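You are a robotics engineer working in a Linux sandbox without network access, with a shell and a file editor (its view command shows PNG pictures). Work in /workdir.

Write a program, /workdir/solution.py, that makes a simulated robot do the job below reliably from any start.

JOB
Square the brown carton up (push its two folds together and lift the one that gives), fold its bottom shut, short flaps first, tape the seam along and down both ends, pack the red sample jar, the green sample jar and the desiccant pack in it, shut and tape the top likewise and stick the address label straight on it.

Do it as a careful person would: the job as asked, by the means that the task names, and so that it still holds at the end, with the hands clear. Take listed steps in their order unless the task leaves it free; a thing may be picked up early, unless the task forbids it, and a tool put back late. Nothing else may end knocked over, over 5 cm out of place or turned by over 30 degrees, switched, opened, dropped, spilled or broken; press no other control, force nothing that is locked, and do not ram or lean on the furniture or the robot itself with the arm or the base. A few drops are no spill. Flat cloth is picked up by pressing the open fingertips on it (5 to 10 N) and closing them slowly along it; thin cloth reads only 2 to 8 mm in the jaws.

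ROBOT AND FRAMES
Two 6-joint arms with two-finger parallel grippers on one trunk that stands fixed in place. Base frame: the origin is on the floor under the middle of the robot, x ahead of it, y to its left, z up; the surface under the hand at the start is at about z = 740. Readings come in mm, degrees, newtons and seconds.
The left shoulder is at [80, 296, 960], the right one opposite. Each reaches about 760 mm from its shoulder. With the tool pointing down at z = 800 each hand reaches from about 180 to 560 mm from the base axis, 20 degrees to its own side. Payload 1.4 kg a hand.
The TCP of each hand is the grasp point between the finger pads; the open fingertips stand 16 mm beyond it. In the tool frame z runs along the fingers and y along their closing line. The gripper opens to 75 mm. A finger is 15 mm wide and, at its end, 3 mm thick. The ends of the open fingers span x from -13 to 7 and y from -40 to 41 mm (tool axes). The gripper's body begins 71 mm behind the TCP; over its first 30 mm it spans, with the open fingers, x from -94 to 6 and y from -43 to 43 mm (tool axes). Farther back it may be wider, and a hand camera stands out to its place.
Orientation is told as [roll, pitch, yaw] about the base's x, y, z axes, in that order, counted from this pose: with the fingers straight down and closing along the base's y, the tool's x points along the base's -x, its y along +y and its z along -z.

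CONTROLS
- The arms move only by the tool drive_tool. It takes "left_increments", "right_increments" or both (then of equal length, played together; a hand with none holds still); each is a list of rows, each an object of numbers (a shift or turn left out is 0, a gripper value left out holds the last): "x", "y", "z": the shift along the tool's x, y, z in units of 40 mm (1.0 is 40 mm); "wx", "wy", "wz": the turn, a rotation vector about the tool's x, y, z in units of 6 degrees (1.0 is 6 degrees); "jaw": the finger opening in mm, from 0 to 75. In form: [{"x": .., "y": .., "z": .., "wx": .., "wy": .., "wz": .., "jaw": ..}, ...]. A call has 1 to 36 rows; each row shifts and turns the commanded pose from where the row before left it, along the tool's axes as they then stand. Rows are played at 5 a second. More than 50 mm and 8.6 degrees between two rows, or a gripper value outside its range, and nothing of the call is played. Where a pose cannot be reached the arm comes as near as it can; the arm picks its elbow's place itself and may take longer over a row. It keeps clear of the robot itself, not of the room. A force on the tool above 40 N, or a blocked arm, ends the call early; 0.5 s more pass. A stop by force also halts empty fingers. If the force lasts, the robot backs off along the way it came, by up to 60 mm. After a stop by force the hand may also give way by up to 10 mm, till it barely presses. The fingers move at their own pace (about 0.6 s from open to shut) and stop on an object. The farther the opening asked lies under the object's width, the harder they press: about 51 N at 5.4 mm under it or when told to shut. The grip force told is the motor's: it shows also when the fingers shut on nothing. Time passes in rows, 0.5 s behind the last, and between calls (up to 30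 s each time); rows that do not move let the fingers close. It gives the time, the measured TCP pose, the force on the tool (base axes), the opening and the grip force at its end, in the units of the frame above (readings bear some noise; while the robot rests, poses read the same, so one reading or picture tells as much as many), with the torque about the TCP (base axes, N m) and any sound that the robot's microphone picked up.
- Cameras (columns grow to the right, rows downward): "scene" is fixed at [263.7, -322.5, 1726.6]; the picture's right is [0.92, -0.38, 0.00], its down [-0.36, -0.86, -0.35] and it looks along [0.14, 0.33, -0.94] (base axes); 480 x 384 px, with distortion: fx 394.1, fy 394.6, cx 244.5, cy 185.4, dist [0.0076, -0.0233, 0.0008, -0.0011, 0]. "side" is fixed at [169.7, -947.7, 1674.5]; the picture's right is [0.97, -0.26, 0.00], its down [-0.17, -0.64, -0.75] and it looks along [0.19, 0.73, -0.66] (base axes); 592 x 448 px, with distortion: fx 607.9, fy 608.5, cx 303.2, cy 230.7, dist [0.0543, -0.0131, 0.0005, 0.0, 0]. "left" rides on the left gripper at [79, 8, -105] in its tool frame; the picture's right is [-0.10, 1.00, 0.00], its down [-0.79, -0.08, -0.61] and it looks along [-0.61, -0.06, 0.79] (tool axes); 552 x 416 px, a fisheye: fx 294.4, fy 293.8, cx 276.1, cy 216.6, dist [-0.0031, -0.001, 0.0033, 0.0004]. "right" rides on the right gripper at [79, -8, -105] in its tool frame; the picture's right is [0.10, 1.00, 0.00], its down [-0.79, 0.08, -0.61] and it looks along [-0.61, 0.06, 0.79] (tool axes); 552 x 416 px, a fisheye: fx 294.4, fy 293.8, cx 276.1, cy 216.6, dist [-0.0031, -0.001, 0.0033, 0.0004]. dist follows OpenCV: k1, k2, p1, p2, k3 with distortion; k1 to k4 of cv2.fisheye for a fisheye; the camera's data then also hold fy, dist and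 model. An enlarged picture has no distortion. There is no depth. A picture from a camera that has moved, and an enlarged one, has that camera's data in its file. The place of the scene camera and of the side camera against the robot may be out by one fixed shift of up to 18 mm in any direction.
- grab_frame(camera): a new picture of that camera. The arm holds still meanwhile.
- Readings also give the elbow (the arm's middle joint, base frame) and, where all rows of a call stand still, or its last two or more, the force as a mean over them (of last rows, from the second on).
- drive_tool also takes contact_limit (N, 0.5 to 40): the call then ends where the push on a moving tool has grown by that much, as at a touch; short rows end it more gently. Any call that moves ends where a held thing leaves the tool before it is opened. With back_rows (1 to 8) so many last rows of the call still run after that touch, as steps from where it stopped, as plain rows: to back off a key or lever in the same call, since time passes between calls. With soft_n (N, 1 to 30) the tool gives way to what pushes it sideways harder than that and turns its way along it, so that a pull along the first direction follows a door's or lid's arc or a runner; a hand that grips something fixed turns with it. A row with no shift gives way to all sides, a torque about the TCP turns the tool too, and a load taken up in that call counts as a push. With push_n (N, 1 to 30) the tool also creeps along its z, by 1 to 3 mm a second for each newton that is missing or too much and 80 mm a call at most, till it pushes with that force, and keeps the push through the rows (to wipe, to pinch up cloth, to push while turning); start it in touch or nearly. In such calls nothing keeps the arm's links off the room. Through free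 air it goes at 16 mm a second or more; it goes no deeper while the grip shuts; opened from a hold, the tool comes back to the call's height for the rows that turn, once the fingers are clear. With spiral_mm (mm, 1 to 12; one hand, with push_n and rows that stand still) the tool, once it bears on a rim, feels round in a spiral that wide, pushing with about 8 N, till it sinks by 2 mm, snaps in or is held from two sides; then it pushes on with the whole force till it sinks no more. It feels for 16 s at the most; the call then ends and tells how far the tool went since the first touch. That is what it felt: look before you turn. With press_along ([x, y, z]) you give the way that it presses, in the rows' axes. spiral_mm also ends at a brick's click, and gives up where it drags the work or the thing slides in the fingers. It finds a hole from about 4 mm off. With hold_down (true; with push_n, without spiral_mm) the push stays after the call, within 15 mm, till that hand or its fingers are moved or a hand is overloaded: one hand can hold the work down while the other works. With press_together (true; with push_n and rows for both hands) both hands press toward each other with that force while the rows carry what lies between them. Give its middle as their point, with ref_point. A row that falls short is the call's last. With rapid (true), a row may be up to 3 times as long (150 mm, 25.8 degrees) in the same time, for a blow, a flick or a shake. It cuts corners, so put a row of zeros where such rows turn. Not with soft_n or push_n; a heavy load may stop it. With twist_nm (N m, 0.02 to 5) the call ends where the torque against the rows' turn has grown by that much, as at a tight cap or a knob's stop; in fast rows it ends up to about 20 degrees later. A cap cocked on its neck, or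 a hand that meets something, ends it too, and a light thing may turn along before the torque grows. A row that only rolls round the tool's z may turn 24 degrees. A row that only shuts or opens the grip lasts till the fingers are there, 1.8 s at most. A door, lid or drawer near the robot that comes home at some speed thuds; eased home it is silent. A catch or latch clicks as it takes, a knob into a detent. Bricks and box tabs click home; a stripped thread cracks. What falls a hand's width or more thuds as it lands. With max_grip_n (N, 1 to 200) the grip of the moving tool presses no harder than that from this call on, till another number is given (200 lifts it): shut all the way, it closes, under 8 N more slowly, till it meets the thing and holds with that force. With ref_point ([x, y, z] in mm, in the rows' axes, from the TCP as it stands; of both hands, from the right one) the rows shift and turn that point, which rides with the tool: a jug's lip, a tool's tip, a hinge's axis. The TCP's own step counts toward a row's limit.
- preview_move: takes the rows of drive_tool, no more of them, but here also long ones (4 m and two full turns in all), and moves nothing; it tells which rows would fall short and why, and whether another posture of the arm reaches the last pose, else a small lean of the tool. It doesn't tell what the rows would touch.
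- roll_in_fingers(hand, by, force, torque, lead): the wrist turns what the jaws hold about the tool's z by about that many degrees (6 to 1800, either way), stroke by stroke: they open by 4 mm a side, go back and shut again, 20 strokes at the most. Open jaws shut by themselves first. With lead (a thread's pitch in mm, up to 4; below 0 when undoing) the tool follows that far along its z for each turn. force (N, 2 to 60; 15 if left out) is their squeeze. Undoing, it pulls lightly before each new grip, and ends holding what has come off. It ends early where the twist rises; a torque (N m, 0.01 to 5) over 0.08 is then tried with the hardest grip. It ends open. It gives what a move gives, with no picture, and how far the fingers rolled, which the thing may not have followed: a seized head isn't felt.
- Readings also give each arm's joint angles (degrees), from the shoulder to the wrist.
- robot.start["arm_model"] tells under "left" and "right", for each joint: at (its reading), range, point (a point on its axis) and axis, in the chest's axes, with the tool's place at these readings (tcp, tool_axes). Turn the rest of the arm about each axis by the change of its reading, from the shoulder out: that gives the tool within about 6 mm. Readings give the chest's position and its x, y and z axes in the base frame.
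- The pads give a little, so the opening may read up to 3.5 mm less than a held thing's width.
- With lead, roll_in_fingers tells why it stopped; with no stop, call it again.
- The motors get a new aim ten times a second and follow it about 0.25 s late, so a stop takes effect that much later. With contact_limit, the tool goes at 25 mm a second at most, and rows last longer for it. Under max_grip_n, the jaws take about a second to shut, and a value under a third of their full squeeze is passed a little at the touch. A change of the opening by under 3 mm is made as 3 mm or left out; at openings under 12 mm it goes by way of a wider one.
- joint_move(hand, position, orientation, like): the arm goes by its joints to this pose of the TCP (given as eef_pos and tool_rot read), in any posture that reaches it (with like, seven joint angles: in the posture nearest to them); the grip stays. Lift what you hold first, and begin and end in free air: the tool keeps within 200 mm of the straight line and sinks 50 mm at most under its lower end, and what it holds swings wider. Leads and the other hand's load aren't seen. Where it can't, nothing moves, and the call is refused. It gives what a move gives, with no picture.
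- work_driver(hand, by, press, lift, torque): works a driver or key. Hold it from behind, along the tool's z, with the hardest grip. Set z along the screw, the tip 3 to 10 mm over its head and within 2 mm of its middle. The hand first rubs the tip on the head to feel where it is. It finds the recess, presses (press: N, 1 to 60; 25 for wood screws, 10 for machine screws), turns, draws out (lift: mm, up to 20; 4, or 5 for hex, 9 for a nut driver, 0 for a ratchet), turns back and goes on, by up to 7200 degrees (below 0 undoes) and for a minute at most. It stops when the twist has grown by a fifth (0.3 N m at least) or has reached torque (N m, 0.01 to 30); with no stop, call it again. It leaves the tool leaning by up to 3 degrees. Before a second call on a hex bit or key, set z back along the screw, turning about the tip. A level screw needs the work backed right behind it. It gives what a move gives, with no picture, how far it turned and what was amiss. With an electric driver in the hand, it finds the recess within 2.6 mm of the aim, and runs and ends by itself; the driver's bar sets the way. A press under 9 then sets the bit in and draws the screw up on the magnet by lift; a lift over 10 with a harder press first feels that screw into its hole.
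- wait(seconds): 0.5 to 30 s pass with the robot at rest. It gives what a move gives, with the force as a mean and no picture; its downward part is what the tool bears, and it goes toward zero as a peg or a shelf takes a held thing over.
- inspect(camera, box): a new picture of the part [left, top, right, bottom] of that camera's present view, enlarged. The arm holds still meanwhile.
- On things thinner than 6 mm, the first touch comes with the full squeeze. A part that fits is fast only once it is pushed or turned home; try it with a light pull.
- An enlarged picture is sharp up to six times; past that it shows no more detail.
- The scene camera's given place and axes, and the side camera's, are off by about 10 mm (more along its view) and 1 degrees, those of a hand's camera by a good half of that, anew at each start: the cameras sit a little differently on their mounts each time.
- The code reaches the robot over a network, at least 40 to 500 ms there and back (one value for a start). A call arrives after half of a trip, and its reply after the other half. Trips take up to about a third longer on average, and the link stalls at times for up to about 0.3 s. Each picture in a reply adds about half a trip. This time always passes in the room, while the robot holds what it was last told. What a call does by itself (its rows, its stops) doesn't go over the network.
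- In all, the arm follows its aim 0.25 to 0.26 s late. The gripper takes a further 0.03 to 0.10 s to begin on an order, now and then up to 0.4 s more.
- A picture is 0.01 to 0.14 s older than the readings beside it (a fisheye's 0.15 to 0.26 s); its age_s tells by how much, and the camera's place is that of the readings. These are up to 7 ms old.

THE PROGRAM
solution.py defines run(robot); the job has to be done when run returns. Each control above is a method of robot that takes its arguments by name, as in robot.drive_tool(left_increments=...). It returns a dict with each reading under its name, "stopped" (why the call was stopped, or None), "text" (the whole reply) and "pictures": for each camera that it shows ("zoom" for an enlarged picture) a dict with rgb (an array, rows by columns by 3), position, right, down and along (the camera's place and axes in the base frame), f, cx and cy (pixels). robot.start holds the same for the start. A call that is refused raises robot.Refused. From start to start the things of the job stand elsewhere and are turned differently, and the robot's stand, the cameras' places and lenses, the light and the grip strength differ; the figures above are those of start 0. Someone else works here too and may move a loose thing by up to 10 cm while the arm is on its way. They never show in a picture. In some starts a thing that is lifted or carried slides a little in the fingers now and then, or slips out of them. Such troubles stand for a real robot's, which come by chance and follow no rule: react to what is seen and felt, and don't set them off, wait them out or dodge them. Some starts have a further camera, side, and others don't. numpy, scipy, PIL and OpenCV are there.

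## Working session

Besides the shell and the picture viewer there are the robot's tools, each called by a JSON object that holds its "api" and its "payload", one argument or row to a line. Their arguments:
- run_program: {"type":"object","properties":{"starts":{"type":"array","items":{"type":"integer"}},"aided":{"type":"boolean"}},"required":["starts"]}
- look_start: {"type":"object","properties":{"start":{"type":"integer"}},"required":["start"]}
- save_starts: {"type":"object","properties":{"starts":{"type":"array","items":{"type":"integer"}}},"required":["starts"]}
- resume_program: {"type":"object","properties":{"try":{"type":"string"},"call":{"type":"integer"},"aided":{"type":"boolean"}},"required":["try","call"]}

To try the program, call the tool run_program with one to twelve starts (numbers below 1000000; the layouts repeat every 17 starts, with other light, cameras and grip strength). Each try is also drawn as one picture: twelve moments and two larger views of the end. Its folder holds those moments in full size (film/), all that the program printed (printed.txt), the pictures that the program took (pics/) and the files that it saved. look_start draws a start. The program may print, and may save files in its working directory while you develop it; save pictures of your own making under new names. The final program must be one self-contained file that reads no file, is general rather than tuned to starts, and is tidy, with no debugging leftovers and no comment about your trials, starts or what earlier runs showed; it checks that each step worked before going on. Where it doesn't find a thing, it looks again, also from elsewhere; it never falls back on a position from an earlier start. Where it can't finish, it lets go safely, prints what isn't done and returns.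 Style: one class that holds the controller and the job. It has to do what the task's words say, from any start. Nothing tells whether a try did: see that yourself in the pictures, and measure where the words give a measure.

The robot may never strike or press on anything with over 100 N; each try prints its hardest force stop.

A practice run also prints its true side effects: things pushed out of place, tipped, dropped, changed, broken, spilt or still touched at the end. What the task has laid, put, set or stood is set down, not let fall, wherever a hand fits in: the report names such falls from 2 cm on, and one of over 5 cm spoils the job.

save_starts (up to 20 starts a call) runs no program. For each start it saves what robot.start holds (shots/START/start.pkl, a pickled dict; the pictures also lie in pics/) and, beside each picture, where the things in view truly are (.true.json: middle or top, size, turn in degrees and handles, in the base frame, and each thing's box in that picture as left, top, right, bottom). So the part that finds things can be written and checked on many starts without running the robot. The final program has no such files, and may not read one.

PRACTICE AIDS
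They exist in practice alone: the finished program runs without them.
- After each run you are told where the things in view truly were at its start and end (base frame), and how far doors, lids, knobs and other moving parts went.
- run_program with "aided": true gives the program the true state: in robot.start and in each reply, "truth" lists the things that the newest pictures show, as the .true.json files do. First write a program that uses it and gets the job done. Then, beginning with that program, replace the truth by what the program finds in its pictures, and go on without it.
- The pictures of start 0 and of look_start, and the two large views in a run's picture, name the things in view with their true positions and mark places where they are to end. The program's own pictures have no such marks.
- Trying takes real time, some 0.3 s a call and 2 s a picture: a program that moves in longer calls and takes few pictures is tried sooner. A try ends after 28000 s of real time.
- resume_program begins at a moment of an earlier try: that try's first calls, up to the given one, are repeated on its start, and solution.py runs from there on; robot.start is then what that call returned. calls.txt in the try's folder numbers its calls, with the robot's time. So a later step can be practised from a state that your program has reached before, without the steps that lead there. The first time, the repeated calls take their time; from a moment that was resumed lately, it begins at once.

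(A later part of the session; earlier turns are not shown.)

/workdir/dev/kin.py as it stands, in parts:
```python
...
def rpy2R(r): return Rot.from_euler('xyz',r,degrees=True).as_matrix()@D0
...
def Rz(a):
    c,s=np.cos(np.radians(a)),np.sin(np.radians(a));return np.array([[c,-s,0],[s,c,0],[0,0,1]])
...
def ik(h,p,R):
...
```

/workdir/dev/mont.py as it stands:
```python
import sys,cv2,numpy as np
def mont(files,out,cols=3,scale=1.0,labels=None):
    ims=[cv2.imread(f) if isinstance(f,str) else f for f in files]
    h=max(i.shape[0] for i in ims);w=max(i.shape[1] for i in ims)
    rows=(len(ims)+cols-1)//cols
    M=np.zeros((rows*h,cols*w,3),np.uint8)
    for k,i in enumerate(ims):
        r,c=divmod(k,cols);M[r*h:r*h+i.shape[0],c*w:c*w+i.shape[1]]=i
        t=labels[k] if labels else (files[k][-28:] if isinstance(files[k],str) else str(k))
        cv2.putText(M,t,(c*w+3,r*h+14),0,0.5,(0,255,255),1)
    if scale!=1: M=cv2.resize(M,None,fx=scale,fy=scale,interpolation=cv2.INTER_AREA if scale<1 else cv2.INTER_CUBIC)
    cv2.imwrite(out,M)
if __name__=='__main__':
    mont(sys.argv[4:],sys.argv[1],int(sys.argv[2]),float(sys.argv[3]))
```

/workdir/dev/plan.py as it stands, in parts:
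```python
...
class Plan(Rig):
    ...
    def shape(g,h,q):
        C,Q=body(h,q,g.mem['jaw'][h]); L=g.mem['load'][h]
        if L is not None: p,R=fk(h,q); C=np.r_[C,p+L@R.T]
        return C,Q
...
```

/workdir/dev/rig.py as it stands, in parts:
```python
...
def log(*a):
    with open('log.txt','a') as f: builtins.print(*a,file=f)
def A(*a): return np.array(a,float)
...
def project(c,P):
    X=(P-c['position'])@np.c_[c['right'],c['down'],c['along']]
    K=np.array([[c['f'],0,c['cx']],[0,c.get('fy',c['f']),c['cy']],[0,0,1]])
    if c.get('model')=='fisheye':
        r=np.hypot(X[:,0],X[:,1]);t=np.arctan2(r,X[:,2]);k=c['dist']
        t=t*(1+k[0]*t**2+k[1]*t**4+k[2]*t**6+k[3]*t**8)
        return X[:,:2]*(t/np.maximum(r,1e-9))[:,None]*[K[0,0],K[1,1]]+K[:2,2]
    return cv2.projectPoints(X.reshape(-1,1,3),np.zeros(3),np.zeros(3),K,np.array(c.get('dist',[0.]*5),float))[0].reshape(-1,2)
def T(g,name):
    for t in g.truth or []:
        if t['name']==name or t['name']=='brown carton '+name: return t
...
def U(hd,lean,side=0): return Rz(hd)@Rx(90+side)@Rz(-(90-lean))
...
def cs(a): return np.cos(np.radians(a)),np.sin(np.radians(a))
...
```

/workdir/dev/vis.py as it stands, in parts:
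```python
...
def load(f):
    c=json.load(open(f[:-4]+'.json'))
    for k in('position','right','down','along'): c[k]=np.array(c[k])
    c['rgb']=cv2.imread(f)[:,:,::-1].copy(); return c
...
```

View /tmp/m.png

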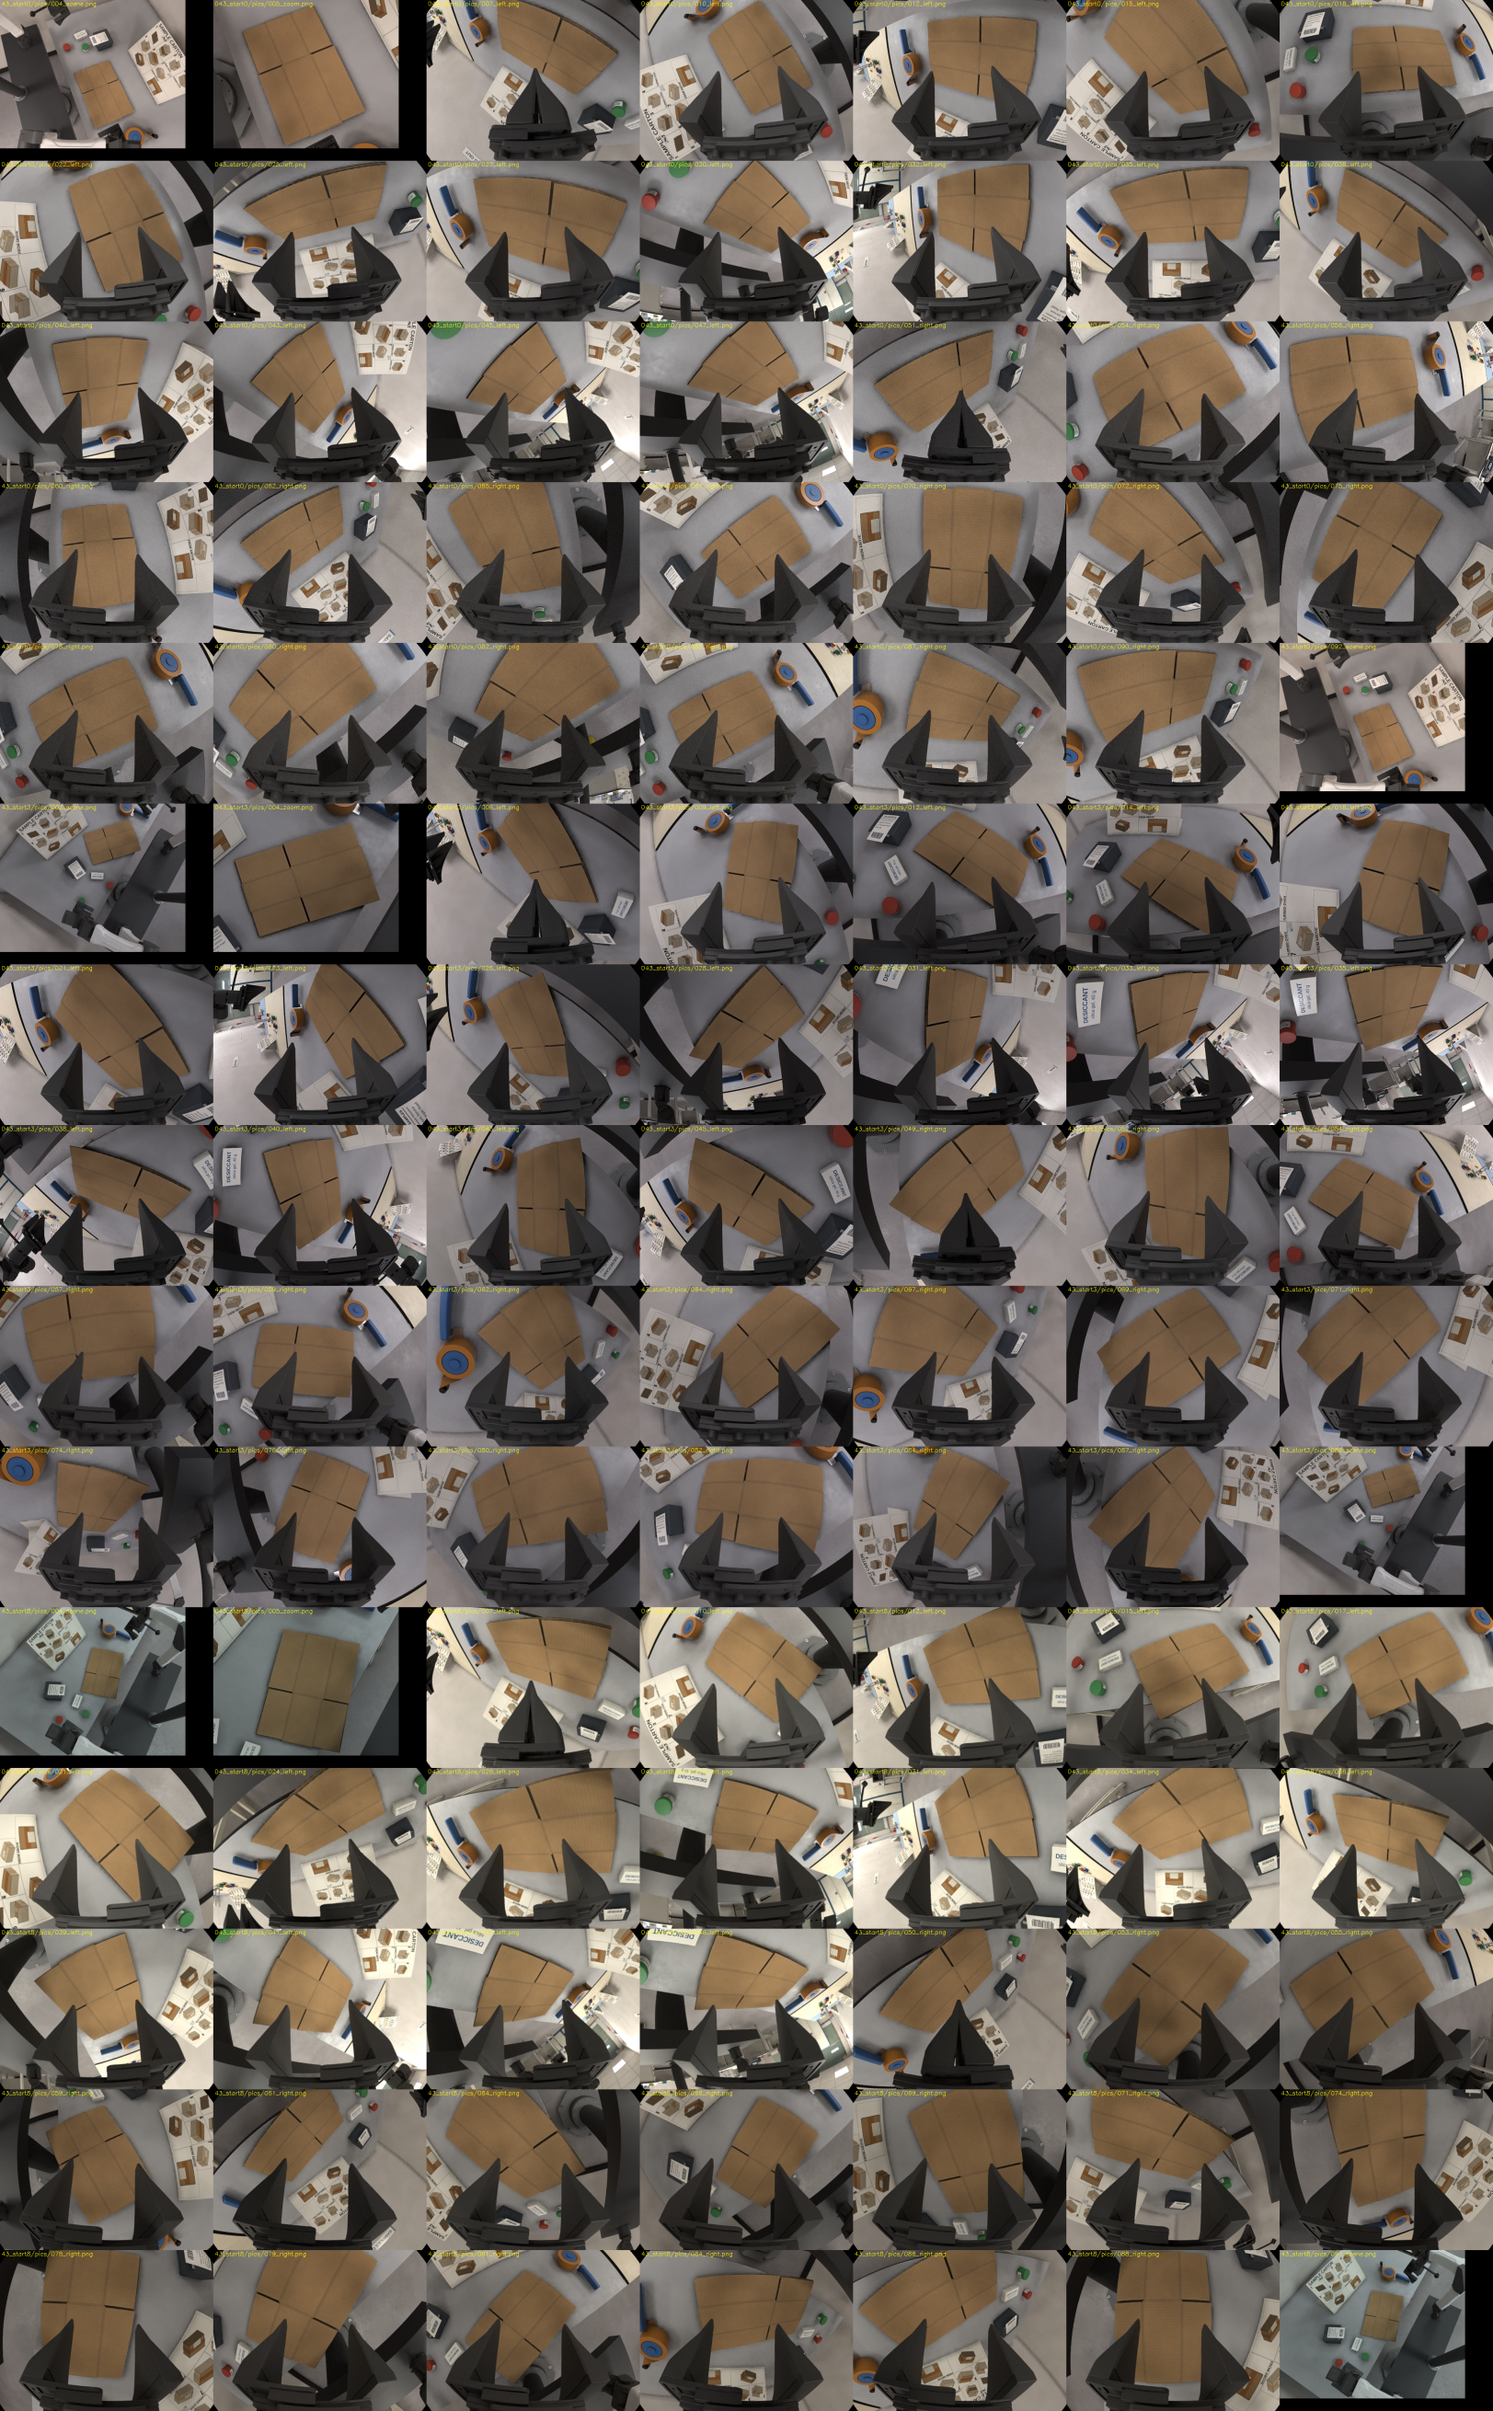

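```bash
cd /workdir
python3 - <<'E'
import json,pickle
for t in json.load(open('shots/0/pics/000_side.true.json'))['things']: print(t['name'],t.get('size'),t.get('centre'),t.get('yaw'),t.get('tilt'))
t0,o=pickle.load(open('runs/043_start0/cal.pkl','rb'))
print({k:v for k,v in o[3]['pic'].items() if k!='rgb'}); print({k:v for k,v in o[1]['pic'].items() if k!='rgb'},o[1]['pic']['rgb'].shape)
import numpy as np,sys; sys.path.insert(0,'dev')
from rig import *
for s in range(17):
    st=pickle.load(open(f'shots/{s}/start.pkl','rb')); c=st['pictures']['scene']; l=st['pictures']['left']; R=rpy2R(st['left_tool_rot'])
    print(s,np.array(c['position']),np.round(c['along'],2).tolist(),c['rgb'].shape[:2],round(c['f']),'side' in st['pictures'],R.T@(np.array(l['position'])-st['left_eef_pos']),np.round(R.T@l['along'],2).tolist(),l['rgb'].shape[:2],round(l['f']),l.get('model'),st['chest position'])
E
```

```text
brown carton [230.0, 101.0, 4.0] [412.0, -70.0, 742.0] -90.0 0
red sample jar [50.0, 50.0, 40.0] [300.0, 237.0, 760.0] 121.0 0
brown carton inside [218.0, 148.0] None -90.0 None
green sample jar [50.0, 50.0, 40.0] [424.0, 189.0, 760.0] -6.0 0
desiccant pack [90.0, 48.0, 24.0] [430.0, 304.0, 752.0] -174.0 0
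address label [76.0, 114.0, 0.0] [527.0, 190.0, 815.0] -90.0 0
brown carton left bottom flap None [325.0, -35.0, 748.0] None None
brown carton front bottom flap None [321.0, -70.0, 742.0] None None
brown carton left wall None [412.0, -35.0, 748.0] None None
brown carton back bottom flap None [321.0, -230.0, 751.0] None None
brown carton right bottom flap None [324.0, -265.0, 745.0] None None
brown carton back wall None [412.0, -230.0, 751.0] None None
brown carton left top flap None [499.0, -35.0, 748.0] None None
brown carton front top flap None [503.0, -70.0, 742.0] None None
brown carton right wall None [412.0, -265.0, 745.0] None None
brown carton back top flap None [503.0, -230.0, 751.0] None None
{'position': array([ 349. ,  -57. , 1158.7]), 'right': array([-0.7905,  0.5125, -0.3353]), 'down': array([0.5094, 0.8541, 0.1047]), 'along': array([ 0.34  , -0.088 , -0.9364]), 'f': 294.4, 'cx': 276.1, 'cy': 216.6, 'fy': 293.8, 'dist': array([-0.0031, -0.001 ,  0.0033,  0.0004]), 'model': 'fisheye', 'age_s': 0.181}
{'position': array([ 263.7, -322.5, 1726.6]), 'right': array([ 0.924 , -0.3823,  0.    ]), 'down': array([-0.3576, -0.8643, -0.3537]), 'along': array([ 0.1352,  0.3269, -0.9353]), 'f': 808.3, 'cx': 183.2, 'cy': 75.1, 'age_s': 0.023} (384, 480, 3)
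0 [ 263.7 -322.5 1726.6] [0.14, 0.33, -0.94] (384, 480) 394 True [  78.2    8.1 -105.6] [-0.61, -0.06, 0.79] (416, 552) 294 fisheye [0.0, -0.0, 960.1]
1 [ 344.5  186.2 1791.1] [0.07, -0.2, -0.98] (384, 480) 424 True [  78.3    8.6 -106. ] [-0.61, -0.06, 0.79] (416, 552) 294 fisheye [0.2, -0.0, 960.2]
2 [ 371.4 -337.4 1804.6] [0.16, 0.19, -0.97] (384, 480) 404 True [  78.6    8.2 -105.3] [-0.61, -0.06, 0.79] (416, 552) 294 fisheye [-0.1, 0.1, 960.0]
3 [ 310.8  209.9 1796.8] [0.07, -0.11, -0.99] (384, 480) 362 True [  78.4    8.  -105.4] [-0.61, -0.06, 0.79] (416, 552) 294 fisheye [0.2, -0.0, 960.0]
4 [ 392.8  -25.3 1752. ] [0.1, -0.02, -0.99] (384, 480) 345 True [  78.3    7.4 -105.3] [-0.61, -0.06, 0.79] (416, 552) 294 fisheye [-0.1, -0.0, 960.0]
5 [ 564.6  -27.  1785.2] [-0.13, -0.08, -0.99] (384, 480) 439 True [  78.4    8.  -105.2] [-0.61, -0.06, 0.79] (416, 552) 294 fisheye [-0.2, -0.0, 960.1]
6 [ 248.7 -317.3 1822.8] [0.15, 0.28, -0.95] (384, 480) 373 True [  80.1    7.4 -105.7] [-0.61, -0.06, 0.79] (416, 552) 294 fisheye [0.1, 0.1, 960.0]
7 [ 729.7 -312.9 1730.8] [-0.3, 0.17, -0.94] (384, 480) 330 True [  79.4    6.5 -105.9] [-0.61, -0.06, 0.79] (416, 552) 294 fisheye [-0.2, -0.0, 959.9]
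8 [ 198.2  277.3 1788.4] [0.19, -0.32, -0.93] (384, 480) 388 True [  78.7    8.7 -105.6] [-0.61, -0.06, 0.79] (416, 552) 294 fisheye [-0.1, 0.1, 959.8]
9 [ 326.5 -282.4 1779.4] [0.14, 0.17, -0.98] (384, 480) 382 True [  80.6    7.8 -105.6] [-0.61, -0.06, 0.79] (416, 552) 294 fisheye [-0.1, 0.1, 960.0]
10 [ 105.2    5.4 1764.9] [0.29, -0.0, -0.96] (384, 480) 392 True [  78.7    8.7 -105.6] [-0.61, -0.06, 0.79] (416, 552) 294 fisheye [0.2, 0.0, 960.0]
11 [ 349.  -167.7 1798. ] [0.16, 0.13, -0.98] (384, 480) 402 True [  78.     7.8 -105.5] [-0.61, -0.06, 0.79] (416, 552) 294 fisheye [0.1, 0.1, 959.9]
12 [ 769.9  -18.9 1779.2] [-0.32, -0.04, -0.95] (384, 480) 437 True [  79.5    8.4 -105.2] [-0.61, -0.06, 0.79] (416, 552) 294 fisheye [-0.0, -0.1, 960.2]
13 [ 573.5  243.1 1827.8] [-0.1, -0.34, -0.93] (384, 480) 484 True [  78.9    7.  -105.6] [-0.61, -0.06, 0.79] (416, 552) 294 fisheye [-0.1, -0.1, 959.9]
14 [ 303.9 -195.6 1731.5] [0.23, 0.24, -0.94] (384, 480) 386 True [  78.4    8.  -105.6] [-0.61, -0.06, 0.79] (416, 552) 294 fisheye [0.1, -0.1, 959.9]
15 [ 268.  -207.7 1710.2] [0.16, 0.23, -0.96] (384, 480) 371 True [  78.7    6.6 -105.7] [-0.61, -0.06, 0.79] (416, 552) 294 fisheye [0.0, 0.2, 960.2]
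16 [ 300.2 -236.2 1839.2] [0.17, 0.14, -0.98] (384, 480) 338 True [  80.2    7.5 -105.7] [-0.61, -0.06, 0.79] (416, 552) 294 fisheye [0.2, -0.1, 960.1]
```

```bash
cd /workdir; cat > dev/see.py <<'E'
import numpy as np, cv2
from rig import *
from vis import rays
from scipy.ndimage import map_coordinates
TH=3.4
def panels(shear,flaps):
    "boxes (centre, axes, half) of the carton; front wall at y=-80; flaps[end][wall], end 0 = bottom, walls front left back right"
    c,s=cs(shear); d=A(-c,s,0); corner=[A(-115,-80,0),A(115,-80,0),A(115,-80,0)+160*d,A(-115,-80,0)+160*d]; out=[]; Z=A(0,0,1)
    for k in range(4):
        a,b=corner[k],corner[(k+1)%4]; L=np.linalg.norm(b-a); u=(b-a)/L; n=np.cross(u,Z); H=(50.5,47)[k%2]; m=(a+b)/2
        out.append((m+n*TH/2,np.c_[u,n,Z],A(L/2,TH/2,H)))
        for e in(0,1):
            c,s=cs(flaps[e][k]); z=Z*(2*e-1); v=z*c-n*s; w=n*c+z*s
            out.append((m+z*H+v*40+w*TH/2,np.c_[u,w,v],A(L/2-(1,4)[k%2],TH/2,40)))
    return [np.array(x) for x in zip(*out)]
def placed(B,o,R): return o+B[0]@R.T,R@B[1],B[2]
def cast(B,eye,D):
    "distance to the first box along each ray, and that box"
    o=np.einsum('bi,bij->bj',eye-B[0],B[1]); d=np.einsum('ni,bij->nbj',D,B[1]); d[d==0]=1e-9
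    a,b=(-B[2]-o)/d,(B[2]-o)/d; t0=np.minimum(a,b).max(2); t1=np.maximum(a,b).min(2)
    t=np.where((t0<=t1)&(t0>0),t0,np.inf); return t.min(1),t.argmin(1)
def rim(B,step=10):
    "points on the boxes' edges: box, place in the box, direction in the box"
    I,X,E=[],[],[]
    for i,h in enumerate(B[2]):
        for a in range(3):
            if h[a]<5: continue
            n=int(2*h[a]/step); t=(np.arange(n)+.5)/n*2-1
            for p in(-1,1):
                for q in(-1,1):
                    x=np.zeros((n,3)); x[:,a]=t; x[:,(a+1)%3]=p; x[:,(a+2)%3]=q
                    I+=[i]*n; X+=list(x*h); E+=[np.eye(3)[a]]*n
    return np.array(I),np.array(X),np.array(E)
def spots(B,I,X): return B[0][I]+np.einsum('nij,nj->ni',B[1][I],X)
def outline(cam,B,step=10):
    "visible points of the silhouette with their outward normals in the picture"
    I,X,E=rim(B,step); P=spots(B,I,X); E=np.einsum('nij,nj->ni',B[1][I],E); D=P-cam['position']; r=np.linalg.norm(D,axis=1); D/=r[:,None]
    N=np.cross(D,E); s=np.linalg.norm(N,axis=1); N/=np.maximum(s,1e-6)[:,None]; N*=np.sign(np.einsum('ni,ni->n',N,P-B[0][I]))[:,None]
    ok=(s>.25)&(D@cam['along']>.3)
    for e in(.3,4): ok&=np.isinf(cast(B,cam['position'],D*r[:,None]+N*e)[0])
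    I,X,P,E,N=I[ok],X[ok],P[ok],E[ok],N[ok]; u=project(cam,P); t=project(cam,P+E)-u; n=np.c_[t[:,1],-t[:,0]]; n/=np.linalg.norm(n,axis=1)[:,None]
    n*=np.sign(np.einsum('ni,ni->n',n,project(cam,P+N)-u))[:,None]
    return I,X,u,n
def tone(rgb):
    a=cv2.GaussianBlur(rgb.astype(np.float32),(0,0),.7)+4
    return np.log(a[...,0]/a[...,2]),a.mean(2)
def edges(cam,u,n,reach):
    "where card gives way to grey along each normal: offset in pixels, nan if not found"
    if 'tone' not in cam: cam['tone']=tone(cam['rgb'])
    w,v=cam['tone']; t=np.arange(-reach-5,reach+5.1,.5); U=u[:,None]+n[:,None]*t[None,:,None]
    get=lambda im:map_coordinates(im,[U[...,1],U[...,0]],order=1,cval=np.nan)
    W,V=get(w),get(v); hi=np.nanpercentile(W[:,:6],65); lo=np.nanpercentile(W[:,-6:],35); W=(W-lo)/(hi-lo); light=np.nanpercentile(V[:,-6:],70)
    k=np.arange(9,len(t)-10); ok=(W[:,k]>.5)&(W[:,k+1]<=.5)&(W[:,k-8]>.65)&(W[:,k-8]<1.5)&(W[:,k+9]<.3)&(V[:,k+9]>.45*light)&(V[:,k+6]>.4*light)
    j=k[np.where(ok,abs(t[k]),1e9).argmin(1)]; i=np.arange(len(u))
    return np.where(ok.any(1),t[j]+.5*(W[i,j]-.5)/(W[i,j]-W[i,j+1]+1e-9),np.nan)
def moved(cam,p,R): return cam|dict(position=p,right=R[:,0],down=R[:,1],along=R[:,2])
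def axes(cam): return Rot.from_matrix(np.c_[cam['right'],cam['down'],cam['along']]).as_matrix()
def rv(v): return Rot.from_rotvec(np.radians(v)).as_matrix()
def track(scene,x0,sigma,reaches=(30,16,8,4,3)):
    "fit x so that the silhouettes of scene(x)=[(camera, boxes)] lie on the pictures' edges"
    x=np.array(x0,float); x0=x.copy(); sigma=np.array(sigma,float)
    for reach in reaches:
        M=[]
        for cam,B in scene(x):
            I,X,u,n=outline(cam,B); d=edges(cam,u,n,reach); ok=np.isfinite(d); M.append((I[ok],X[ok],(u+n*d[:,None])[ok],n[ok],len(d)))
        res=lambda x:np.concatenate([np.einsum('ni,ni->n',project(cam,spots(B,I,X))-u,n) for(cam,B),(I,X,u,n,_) in zip(scene(x),M) if len(I)])
        r=res(x); J=np.array([(res(x+e*.01)-r)/.01 for e in np.diag(sigma)]).T; z=(x-x0)/sigma; dz=np.zeros(len(x))
        for c in np.geomspace(reach,max(reach/5,.8),6):
            w=1/(1+((r+J@dz)/c)**2)**2/max(c,1.5)**2; Hs=J.T@(J*w[:,None])+np.eye(len(x)); dz=-np.linalg.solve(Hs,J.T@(w*r)+z)
        x=x+dz*sigma
    r=res(x); return x,dict(good=(abs(r)<1.5).sum()/sum(m[4] for m in M),rms=np.sqrt(np.mean(r[abs(r)<1.5]**2)),n=len(r),H=Hs/np.outer(sigma,sigma),r=r,M=M)
ZERO=np.zeros((2,4))
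def flat(x,y,yaw):
    "by the middle of the front wall, yaw as in the truth"
    R=Rz(yaw+90)@np.c_[A(0,1,0),A(0,0,1),A(1,0,0)]; return placed(panels(2,ZERO),A(x,y,743.4+80),R)
def draw(cam,B,im=None,s=2):
    im=cv2.resize(cam['rgb'][:,:,::-1],None,fx=s,fy=s) if im is None else im
    I,X,u,n=outline(cam,B,5); d=edges(cam,u,n,4)
    for p,e in zip(u,d): cv2.circle(im,tuple(int(v) for v in (p+.5)*s),1,(0,255,0) if abs(e)<1.5 else (0,0,255),-1)
    return im
E
cat > /tmp/c1.py <<'E'
import sys; sys.path.insert(0,'/workdir/dev')
from see import *
from mont import mont
import warnings; warnings.simplefilter('ignore')
out={}; ims=[]
for s in(0,3,8):
    t0,o=pickle.load(open(f'/workdir/runs/043_start{s}/cal.pkl','rb')); t=[t for t in t0 if t['name']=='brown carton'][0]; B=flat(*t['centre'][:2],t['yaw'])
    for k,d in enumerate(o):
        cam=d['pic']; cam['tone']=tone(cam['rgb']); K=axes(cam); p=cam['position']; f=lambda x:moved(cam,p+x[:3],rv(x[3:])@K)
        x,i=track(lambda x:[(f(x),B)],np.zeros(6),[20]*3+[4]*3,(40,30,16,8,4,3,3)); h=d['h']
        sd=np.sqrt(np.diag(np.linalg.inv(i['H'])))/2
        if s==0 or h not in H: print(s,h,x,round(i['good'],2),round(i['rms'],2),sd)
        if s==0 and k in(1,2,3,9,20,24): ims.append(draw(f(x),B))
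        if h in H: out.setdefault((s,h),[]).append(dict(q=d['q'][h],qc=ik(h,*d['cmd'][h])[0],pose=d['pose'][h],given=(p,K),true=(p+x[:3],rv(x[3:])@K),H=i['H'],good=i['good']))
pickle.dump(out,open('/tmp/cal.pkl','wb')); mont(ims,'/tmp/m.png',3,.5)
E
time python3 /tmp/c1.py
```

```text
0 scene [  9.7 -19.   -3.9  -0.1  -0.2   0.2] 0.99 0.48 [7.2 6.2 2.8 0.4 0.4 0.1]
0 zoom [ 11.2 -23.8  -7.5   0.2  -0.1   0.3] 0.85 0.22 [4.9 3.8 1.9 0.2 0.3 0. ]
0 left [ 1.3 -8.7  5.4  0.6  0.1  3.8] 0.86 0.34 [0.4 1.4 1.1 0.2 0.1 0.1]
0 left [17.3 -7.9 -3.   2.8  2.2  2.8] 0.84 0.41 [3.3 2.  0.8 0.2 0.4 0.1]
0 left [  6.5 -11.1   3.    3.8   1.5   2.2] 0.74 0.3 [1.9 1.3 1.3 0.2 0.3 0.1]
0 left [ 7.  -8.7 -3.1  1.5 -1.1  3.6] 0.64 0.2 [0.9 1.1 1.  0.1 0.2 0.1]
0 left [-10.1   6.3   5.2  -2.   -2.    2.5] 0.85 0.5 [1.2 1.7 1.4 0.2 0.2 0.1]
0 left [ -5.4 -10.6  -6.3   3.5  -0.1   1.9] 0.79 0.32 [2.2 1.2 0.6 0.2 0.3 0.1]
0 left [ -5.4 -15.3  -3.2   0.1  -2.8   3.5] 0.9 0.31 [0.3 1.6 0.6 0.2 0.1 0.1]
0 left [  1.  -12.1   0.5   2.5  -0.4   3.5] 0.8 0.31 [0.5 1.4 0.9 0.2 0.1 0.1]
0 left [-18.2   6.9   5.3   2.1  -1.8   3.1] 0.82 0.36 [1.9 0.7 1.5 0.1 0.3 0.1]
0 left [ 1.9 -6.4  2.3  3.8  1.8  1. ] 0.81 0.32 [1.6 0.4 0.8 0.1 0.3 0.1]
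0 left [ -2.9 -14.7  -0.4   2.   -1.3   3.7] 0.89 0.32 [0.5 1.5 0.7 0.2 0.1 0.1]
0 left [  4.1 -10.6   2.2   1.2  -0.7   3.9] 0.88 0.35 [0.5 1.8 0.8 0.2 0.1 0.1]
0 left [-12.5  -1.5   2.6   0.6  -1.5   3.5] 0.77 0.28 [1.7 0.5 1.  0.1 0.3 0.1]
0 left [-12.5   6.   -0.9  -1.3  -0.7   3.8] 0.83 0.35 [1.2 0.5 1.2 0.1 0.2 0.1]
0 left [-14.9   8.   -2.7   0.7   0.6   3.8] 0.87 0.33 [1.2 0.3 0.6 0.1 0.2 0.1]
0 left [-14.4   4.2   2.    2.3  -0.1   3.1] 0.81 0.27 [1.2 0.4 1.1 0.1 0.2 0.1]
0 right [ 5.8 -4.4 -3.1 -2.   1.7  2.3] 0.84 0.27 [0.4 1.1 1.1 0.1 0.1 0.1]
0 right [15.8 10.1  0.5 -6.2  1.7  2.5] 0.75 0.34 [1.5 1.1 0.5 0.1 0.3 0.1]
0 right [ 3.7 18.5 -9.8 -6.6  0.5  2.5] 0.76 0.55 [2.6 1.3 0.8 0.2 0.4 0.1]
0 right [  0.7   3.8 -13.5  -1.3   1.3   2.3] 0.64 0.17 [2.4 3.4 1.4 0.4 0.3 0.2]
0 right [ 5.2 -5.4 -5.3 -2.2  1.7  2.1] 0.88 0.41 [0.6 1.8 1.1 0.2 0.1 0.1]
0 right [15.1 -7.1  4.8 -3.2  2.   3.4] 0.59 0.37 [1.3 1.2 1.1 0.2 0.3 0.1]
0 right [-2.6  5.7 -1.8 -4.5  0.8  2.4] 0.83 0.41 [3.5 2.4 0.6 0.3 0.4 0.1]
0 right [11.5  0.8  3.1 -3.1  2.4  3.4] 0.63 0.4 [1.7 0.8 0.4 0.1 0.3 0.1]
0 right [10.7 -6.1  2.  -4.1  1.4  2.9] 0.72 0.2 [0.6 1.1 1.  0.1 0.2 0.1]
0 right [-7.7  1.7 -8.3 -2.7  0.1  3.5] 0.64 0.18 [3.5 1.2 0.4 0.2 0.5 0.1]
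0 right [-0.7  6.3 -7.3 -5.2  0.6  2.3] 0.74 0.46 [4.1 2.  0.8 0.2 0.6 0.1]
0 right [ 4.4  8.3 -2.2 -4.4  1.   3.4] 0.64 0.3 [2.9 1.6 0.5 0.2 0.5 0.1]
0 right [ 3.5  4.6 -0.3 -2.6  1.6  3. ] 0.7 0.27 [1.  1.  0.8 0.1 0.2 0.1]
0 right [ 8.8  7.3 -3.3 -5.3  1.2  2.7] 0.71 0.42 [5.5 3.1 1.3 0.3 0.7 0.1]
0 right [11.9 -3.3  1.3 -1.1  2.1  3.7] 0.83 0.22 [1.3 0.9 1.8 0.2 0.3 0.1]
0 right [ 7.6 -6.6 -2.  -2.2  1.8  2.6] 0.8 0.24 [0.5 1.4 1.2 0.2 0.1 0.1]
0 scene [  9.4 -19.   -4.   -0.1  -0.2   0.2] 0.99 0.48 [7.2 6.2 2.8 0.4 0.4 0.1]
3 scene [ 9.2 -9.5 -5.7  0.2 -0.  -1.3] 0.99 0.42 [6.2 7.1 4.2 0.4 0.3 0.2]
3 zoom [  8.6 -19.9  -6.3   0.7  -0.1  -1.2] 0.74 0.44 [3.8 5.4 2.8 0.3 0.2 0.1]
3 scene [ 8.8 -9.7 -5.9  0.2 -0.  -1.3] 1.0 0.44 [6.3 7.1 4.2 0.4 0.3 0.2]
8 scene [-0.3 14.6 -2.  -1.1 -1.  -0.3] 1.0 0.37 [8.1 5.1 3.8 0.3 0.4 0.1]
8 zoom [ 5.9  4.  -0.2 -0.6 -0.8 -0.2] 0.89 0.64 [7.5 3.4 2.4 0.2 0.4 0.1]
8 scene [-0.2 14.4 -1.7 -1.1 -1.  -0.3] 1.0 0.38 [8.  5.1 3.8 0.3 0.4 0.1]
real	0m6.079s
user	0m6.097s
sys	0m0.147s
```

View /tmp/m.png

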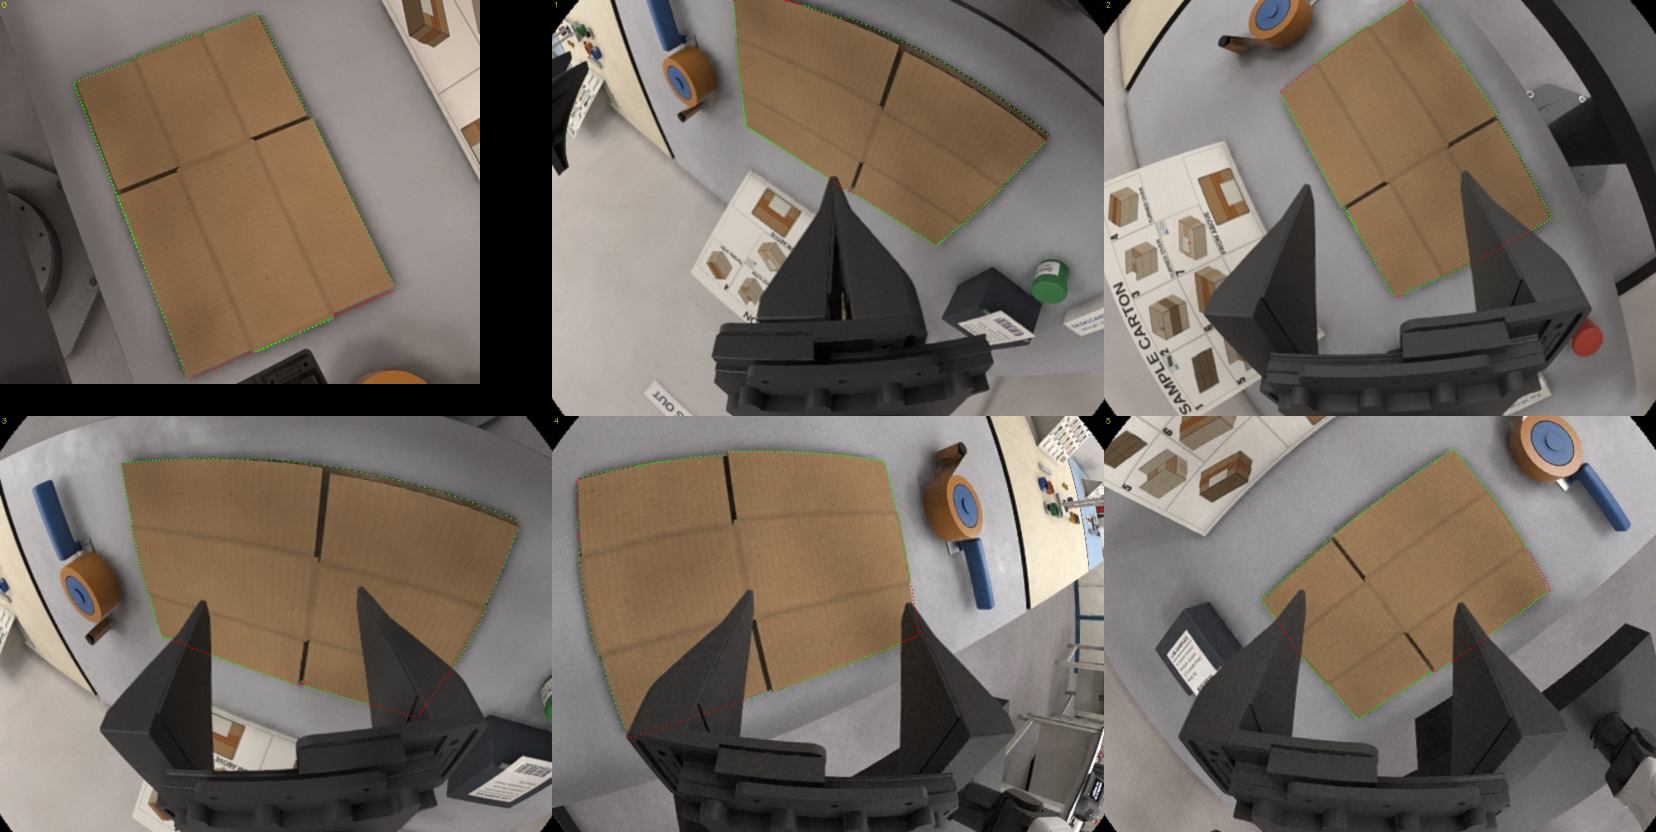

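```bash
cd /workdir; sed -i 's/A(L\/2-(1,4)\[k%2\],TH\/2,40)/A(L\/2-3,TH\/2,40)/' dev/see.py; python3 /tmp/c1.py | awk '{print $(NF-7),$(NF-6)}' | head -34 | tr '\n' ' '; cat > /tmp/c2.py <<'E'
import sys; sys.path.insert(0,'/workdir/dev')
from see import *
from scipy.optimize import least_squares
np.set_printoptions(precision=2)
D=pickle.load(open('/tmp/cal.pkl','rb'))
def grav(h,q):
    "gravity torque shape per joint (Nm), rough masses"
    def E(q):
        p,R,(p0,p1,p2,p3)=fk(h,q,True); return 9.81e-3*(1.47*(p0+p1)[2]/2+.98*(p1+p2)[2]/2+.47*(p2+p3)[2]/2+.4*p3[2]+.9*(p+R@A(-30,0,-100))[2])
    return np.array([(E(q+e*.01)-E(q))/np.radians(.01) for e in np.eye(6)])
for key,L in D.items():
    h=key[1]; L=[d for d in L if d['good']>.5]
    Mp=np.mean([d['pose'][1].T@(d['given'][0]-d['pose'][0]) for d in L],0); MR=Rot.from_matrix([d['pose'][1].T@d['given'][1] for d in L]).mean().as_matrix()
    for d in L: d['g']=grav(h,d['q']); d['S']=np.linalg.cholesky(np.linalg.inv(np.linalg.inv(d['H'])+np.diag([1.5]*3+[.15]*3)**2)).T
    def err(x,d):
        q=d['q']+x[:6]+x[12:18]*d['g']+x[18:24]*np.tanh((d['qc']-d['q'])*3)+x[24:30]*(d['q']-A(0,20,90,0,90,0))/90+x[30:36]*np.tanh(d['g']*10)
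        p,R=fk(h,q); P=p+R@(Mp+x[6:9]); K=R@rv(x[9:12])@MR
        return np.r_[d['true'][0]-P,np.degrees(Rot.from_matrix(d['true'][1]@K.T).as_rotvec())]
    print(key,len(L))
    for name,use in(('off+mount',[0,1]),('+grav',[0,1,2]),('+dir',[0,1,3]),('+scale',[0,1,4]),('+sign',[0,1,5]),('grav+dir',[0,1,2,3]),('all',[0,1,2,3,4,5])):
        sg=np.array([[3]*6,[5]*3+[3]*3,[.2,.2,.2,2,2,5],[1]*6,[2]*6,[1]*6],float); sg[[i for i in range(6) if i not in use]]=1e-6; sg=sg.ravel()
        r=least_squares(lambda z:np.concatenate([d['S']@err(z*sg,d) for d in L]+[z]),np.zeros(36)); x=r.x*sg; e=np.array([err(x,d) for d in L])
        print(f'  {name:9s} cost {r.cost:6.1f} mm {np.sqrt((e[:,:3]**2).sum(1).mean()):.1f} deg {np.sqrt((e[:,3:]**2).sum(1).mean()):.2f}',*([x[6*i:6*i+6] for i in use] if name in('off+mount','all') else [x[6*use[-1]:6*use[-1]+6]]))
E
python3 /tmp/c2.py
```

```text
1.0 0.21 0.37 [4.7 0.84 0.18 0.91 0.31 0.81 0.23 0.7 0.29 0.86 0.2 0.86 0.38 0.91 0.19 0.8 0.15 0.92 0.3 0.89 0.27 0.89 0.17 0.89 0.21 0.85 0.27 0.89 0.27 0.95 0.28 0.91 0.27 0.91 0.24 0.82 0.4 0.82 0.38 0.63 0.22 0.88 0.26 0.61 0.31 0.89 0.3 0.69 0.28 0.81 0.28 0.66 0.25 0.82 0.33 0.72 0.36 0.76 0.27 0.78 0.36 0.89 0.25 0.89 0.19 (0, 'left') 16
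  off+mount cost   16.1 mm 2.6 deg 0.39 [ 0.85  0.04  0.4  -0.38  2.97  3.47] [-2.48 -4.57 -1.94 -0.74 -0.09 -0.07]
  +grav     cost   12.8 mm 2.7 deg 0.39 [ 0.   -0.03  0.04 -0.22  0.45 -0.98]
  +dir      cost   12.4 mm 2.6 deg 0.36 [-0.09 -0.08 -0.03 -0.07  0.13 -0.07]
  +scale    cost   12.9 mm 2.6 deg 0.38 [-0.01  0.15 -0.3  -0.54  0.4  -0.01]
  +sign     cost   15.0 mm 2.6 deg 0.39 [ 0.   -0.01 -0.03 -0.08  0.07 -0.11]
  grav+dir  cost   11.2 mm 2.6 deg 0.36 [-0.06 -0.06 -0.   -0.08  0.02  0.02]
  all       cost    9.6 mm 2.5 deg 0.35 [ 0.86  0.19  0.39 -0.15  3.05  3.56] [-2.48 -4.68 -2.47 -0.73 -0.11 -0.07] [-0.    0.01  0.02  0.11  0.25 -0.9 ] [-0.07 -0.06 -0.   -0.08 -0.07 -0.04] [ 0.12  0.41 -0.16 -0.49  0.71  0.08] [-0.   -0.02 -0.04 -0.11 -0.17 -0.06]
(0, 'right') 16
  off+mount cost   80.3 mm 5.0 deg 0.60 [ 0.19  1.35 -2.75  4.2   2.23 -2.78] [-4.44 -2.62  9.99 -0.38  0.19 -0.52]
  +grav     cost   51.7 mm 5.0 deg 0.66 [-0.    0.17  0.32 -0.63  0.9  -3.78]
  +dir      cost   63.2 mm 4.8 deg 0.64 [-0.14 -0.3   0.03 -0.15 -0.02 -0.09]
  +scale    cost   49.1 mm 4.8 deg 0.63 [-0.32 -0.93  0.72 -1.04  0.55  0.01]
  +sign     cost   70.0 mm 5.0 deg 0.65 [ 0.   -0.12  0.28 -0.34  0.06  0.01]
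  grav+dir  cost   47.1 mm 4.9 deg 0.65 [-0.14 -0.13  0.06 -0.01 -0.08 -0.1 ]
  all       cost   43.1 mm 4.8 deg 0.64 [ 0.23  2.04 -1.76  4.9   2.34 -2.69] [-3.71 -2.49 10.79 -0.29 -0.28 -0.57] [-0.    0.08  0.23  0.23  0.53 -0.99] [-0.12 -0.11  0.05  0.08 -0.08 -0.1 ] [-0.15 -0.3   0.41 -0.74  0.46  0.05] [-0.   -0.23  0.2  -0.21 -0.07 -0.25]
(3, 'left') 16
  off+mount cost   24.0 mm 3.7 deg 0.42 [-0.13 -0.85  1.87 -2.23 -1.48  2.1 ] [ 4.68 -2.54 -1.56 -0.23  0.41  0.09]
  +grav     cost   20.8 mm 3.9 deg 0.45 [-0.   -0.05 -0.01  0.05 -0.17 -0.66]
  +dir      cost   21.1 mm 3.7 deg 0.40 [-0.17 -0.1  -0.07  0.02 -0.07 -0.11]
  +scale    cost   19.7 mm 4.0 deg 0.46 [-0.19  0.03 -0.73 -0.54 -0.22 -0.03]
  +sign     cost   23.7 mm 3.8 deg 0.42 [ 0.    0.09 -0.19  0.24 -0.05 -0.05]
  grav+dir  cost   17.6 mm 3.7 deg 0.42 [-0.13 -0.11 -0.06 -0.09 -0.   -0.1 ]
  all       cost   15.6 mm 3.7 deg 0.41 [-0.06 -0.42  1.87 -2.11 -1.5   2.16] [ 4.93 -2.76 -1.95 -0.17  0.41  0.22] [-0.    0.04  0.03  0.01  0.6  -1.1 ] [-0.09 -0.11 -0.07 -0.11  0.1  -0.17] [-0.17  0.27 -0.96 -0.43 -0.85  0.09] [-0.    0.05 -0.21 -0.03 -0.01  0.03]
(3, 'right') 16
  off+mount cost   56.3 mm 3.5 deg 0.63 [-0.61 -0.42 -0.3   1.58  0.69  1.18] [-2.59 -1.95  0.63 -0.5  -0.34  2.82]
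  +grav     cost   27.0 mm 3.0 deg 0.52 [-0.    0.    0.05 -0.37  1.43 -1.81]
  +dir      cost   35.3 mm 3.4 deg 0.54 [-0.21 -0.2  -0.01 -0.25  0.28  0.05]
  +scale    cost   21.9 mm 3.1 deg 0.47 [-0.42 -0.44 -0.08 -0.41  1.4   0.14]
  +sign     cost   27.5 mm 3.0 deg 0.54 [-0.    0.02 -0.   -0.16  0.48 -0.16]
  grav+dir  cost   19.9 mm 3.0 deg 0.48 [-0.33 -0.16 -0.01 -0.17  0.    0.04]
  all       cost   16.7 mm 3.0 deg 0.45 [-0.58  0.32  0.07  0.54  0.67  1.33] [-1.83 -1.54 -2.18 -0.37 -0.5   2.61] [-0.    0.04 -0.   -0.38 -1.23  0.14] [-0.28 -0.11  0.07 -0.06 -0.08  0.01] [-0.11  0.33 -0.26  0.49  2.11  0.03] [-0.   -0.04 -0.01 -0.06  0.19 -0.01]
(8, 'left') 16
  off+mount cost   22.4 mm 2.8 deg 0.37 [ 0.66  0.49 -0.38  0.39  2.43 -2.06] [-0.42  1.82 10.67 -0.42 -0.65  0.63]
  +grav     cost   17.9 mm 2.7 deg 0.36 [ 0.   -0.01  0.08 -0.31  0.64 -0.66]
  +dir      cost   17.6 mm 2.6 deg 0.34 [-0.03 -0.09 -0.04 -0.06  0.15  0.06]
  +scale    cost   16.9 mm 2.7 deg 0.36 [-0.03  0.39  0.3  -0.15  0.56 -0.04]
  +sign     cost   20.2 mm 2.8 deg 0.36 [-0.   -0.06  0.04 -0.21  0.14 -0.08]
  grav+dir  cost   15.2 mm 2.6 deg 0.34 [-0.03 -0.1  -0.03 -0.01  0.07  0.09]
  all       cost   14.0 mm 2.5 deg 0.35 [ 0.73  0.56 -0.28  0.17  2.49 -2.03] [-0.39  1.86  9.51 -0.42 -0.64  0.58] [-0.   -0.01  0.03  0.   -0.34 -0.67] [-0.03 -0.08 -0.04 -0.03  0.01  0.08] [-0.02  0.44  0.41 -0.09  0.93 -0.02] [ 0.   -0.06  0.03 -0.2  -0.09 -0.01]
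(8, 'right') 16
  off+mount cost   45.2 mm 5.8 deg 0.66 [ 0.85 -0.37  1.66 -2.85  1.71  2.19] [-5.53  2.09  1.89 -0.81 -0.07  0.84]
  +grav     cost   34.6 mm 5.6 deg 0.77 [ 0.   -0.11 -0.1  -0.46 -0.54 -1.32]
  +dir      cost   37.8 mm 5.7 deg 0.69 [-0.3   0.12  0.   -0.01 -0.14 -0.08]
  +scale    cost   35.6 mm 5.6 deg 0.75 [-0.41 -0.18 -1.07 -0.43 -0.08  0.02]
  +sign     cost   42.0 mm 5.8 deg 0.68 [-0.    0.03 -0.14 -0.02 -0.11 -0.41]
  grav+dir  cost   28.9 mm 5.6 deg 0.76 [-0.28 -0.06  0.    0.07 -0.11 -0.1 ]
  all       cost   25.7 mm 5.4 deg 0.73 [ 0.76 -0.2   1.35 -2.63  1.6   2.17] [-5.02  2.07  1.83 -0.74  0.    0.82] [-0.   -0.   -0.04 -0.17  0.04 -0.15] [-0.28 -0.07  0.    0.09 -0.09 -0.1 ] [-0.1   0.97 -0.69 -0.21  0.46  0.05] [-0.    0.02 -0.15 -0.19 -0.28 -0.19]
```

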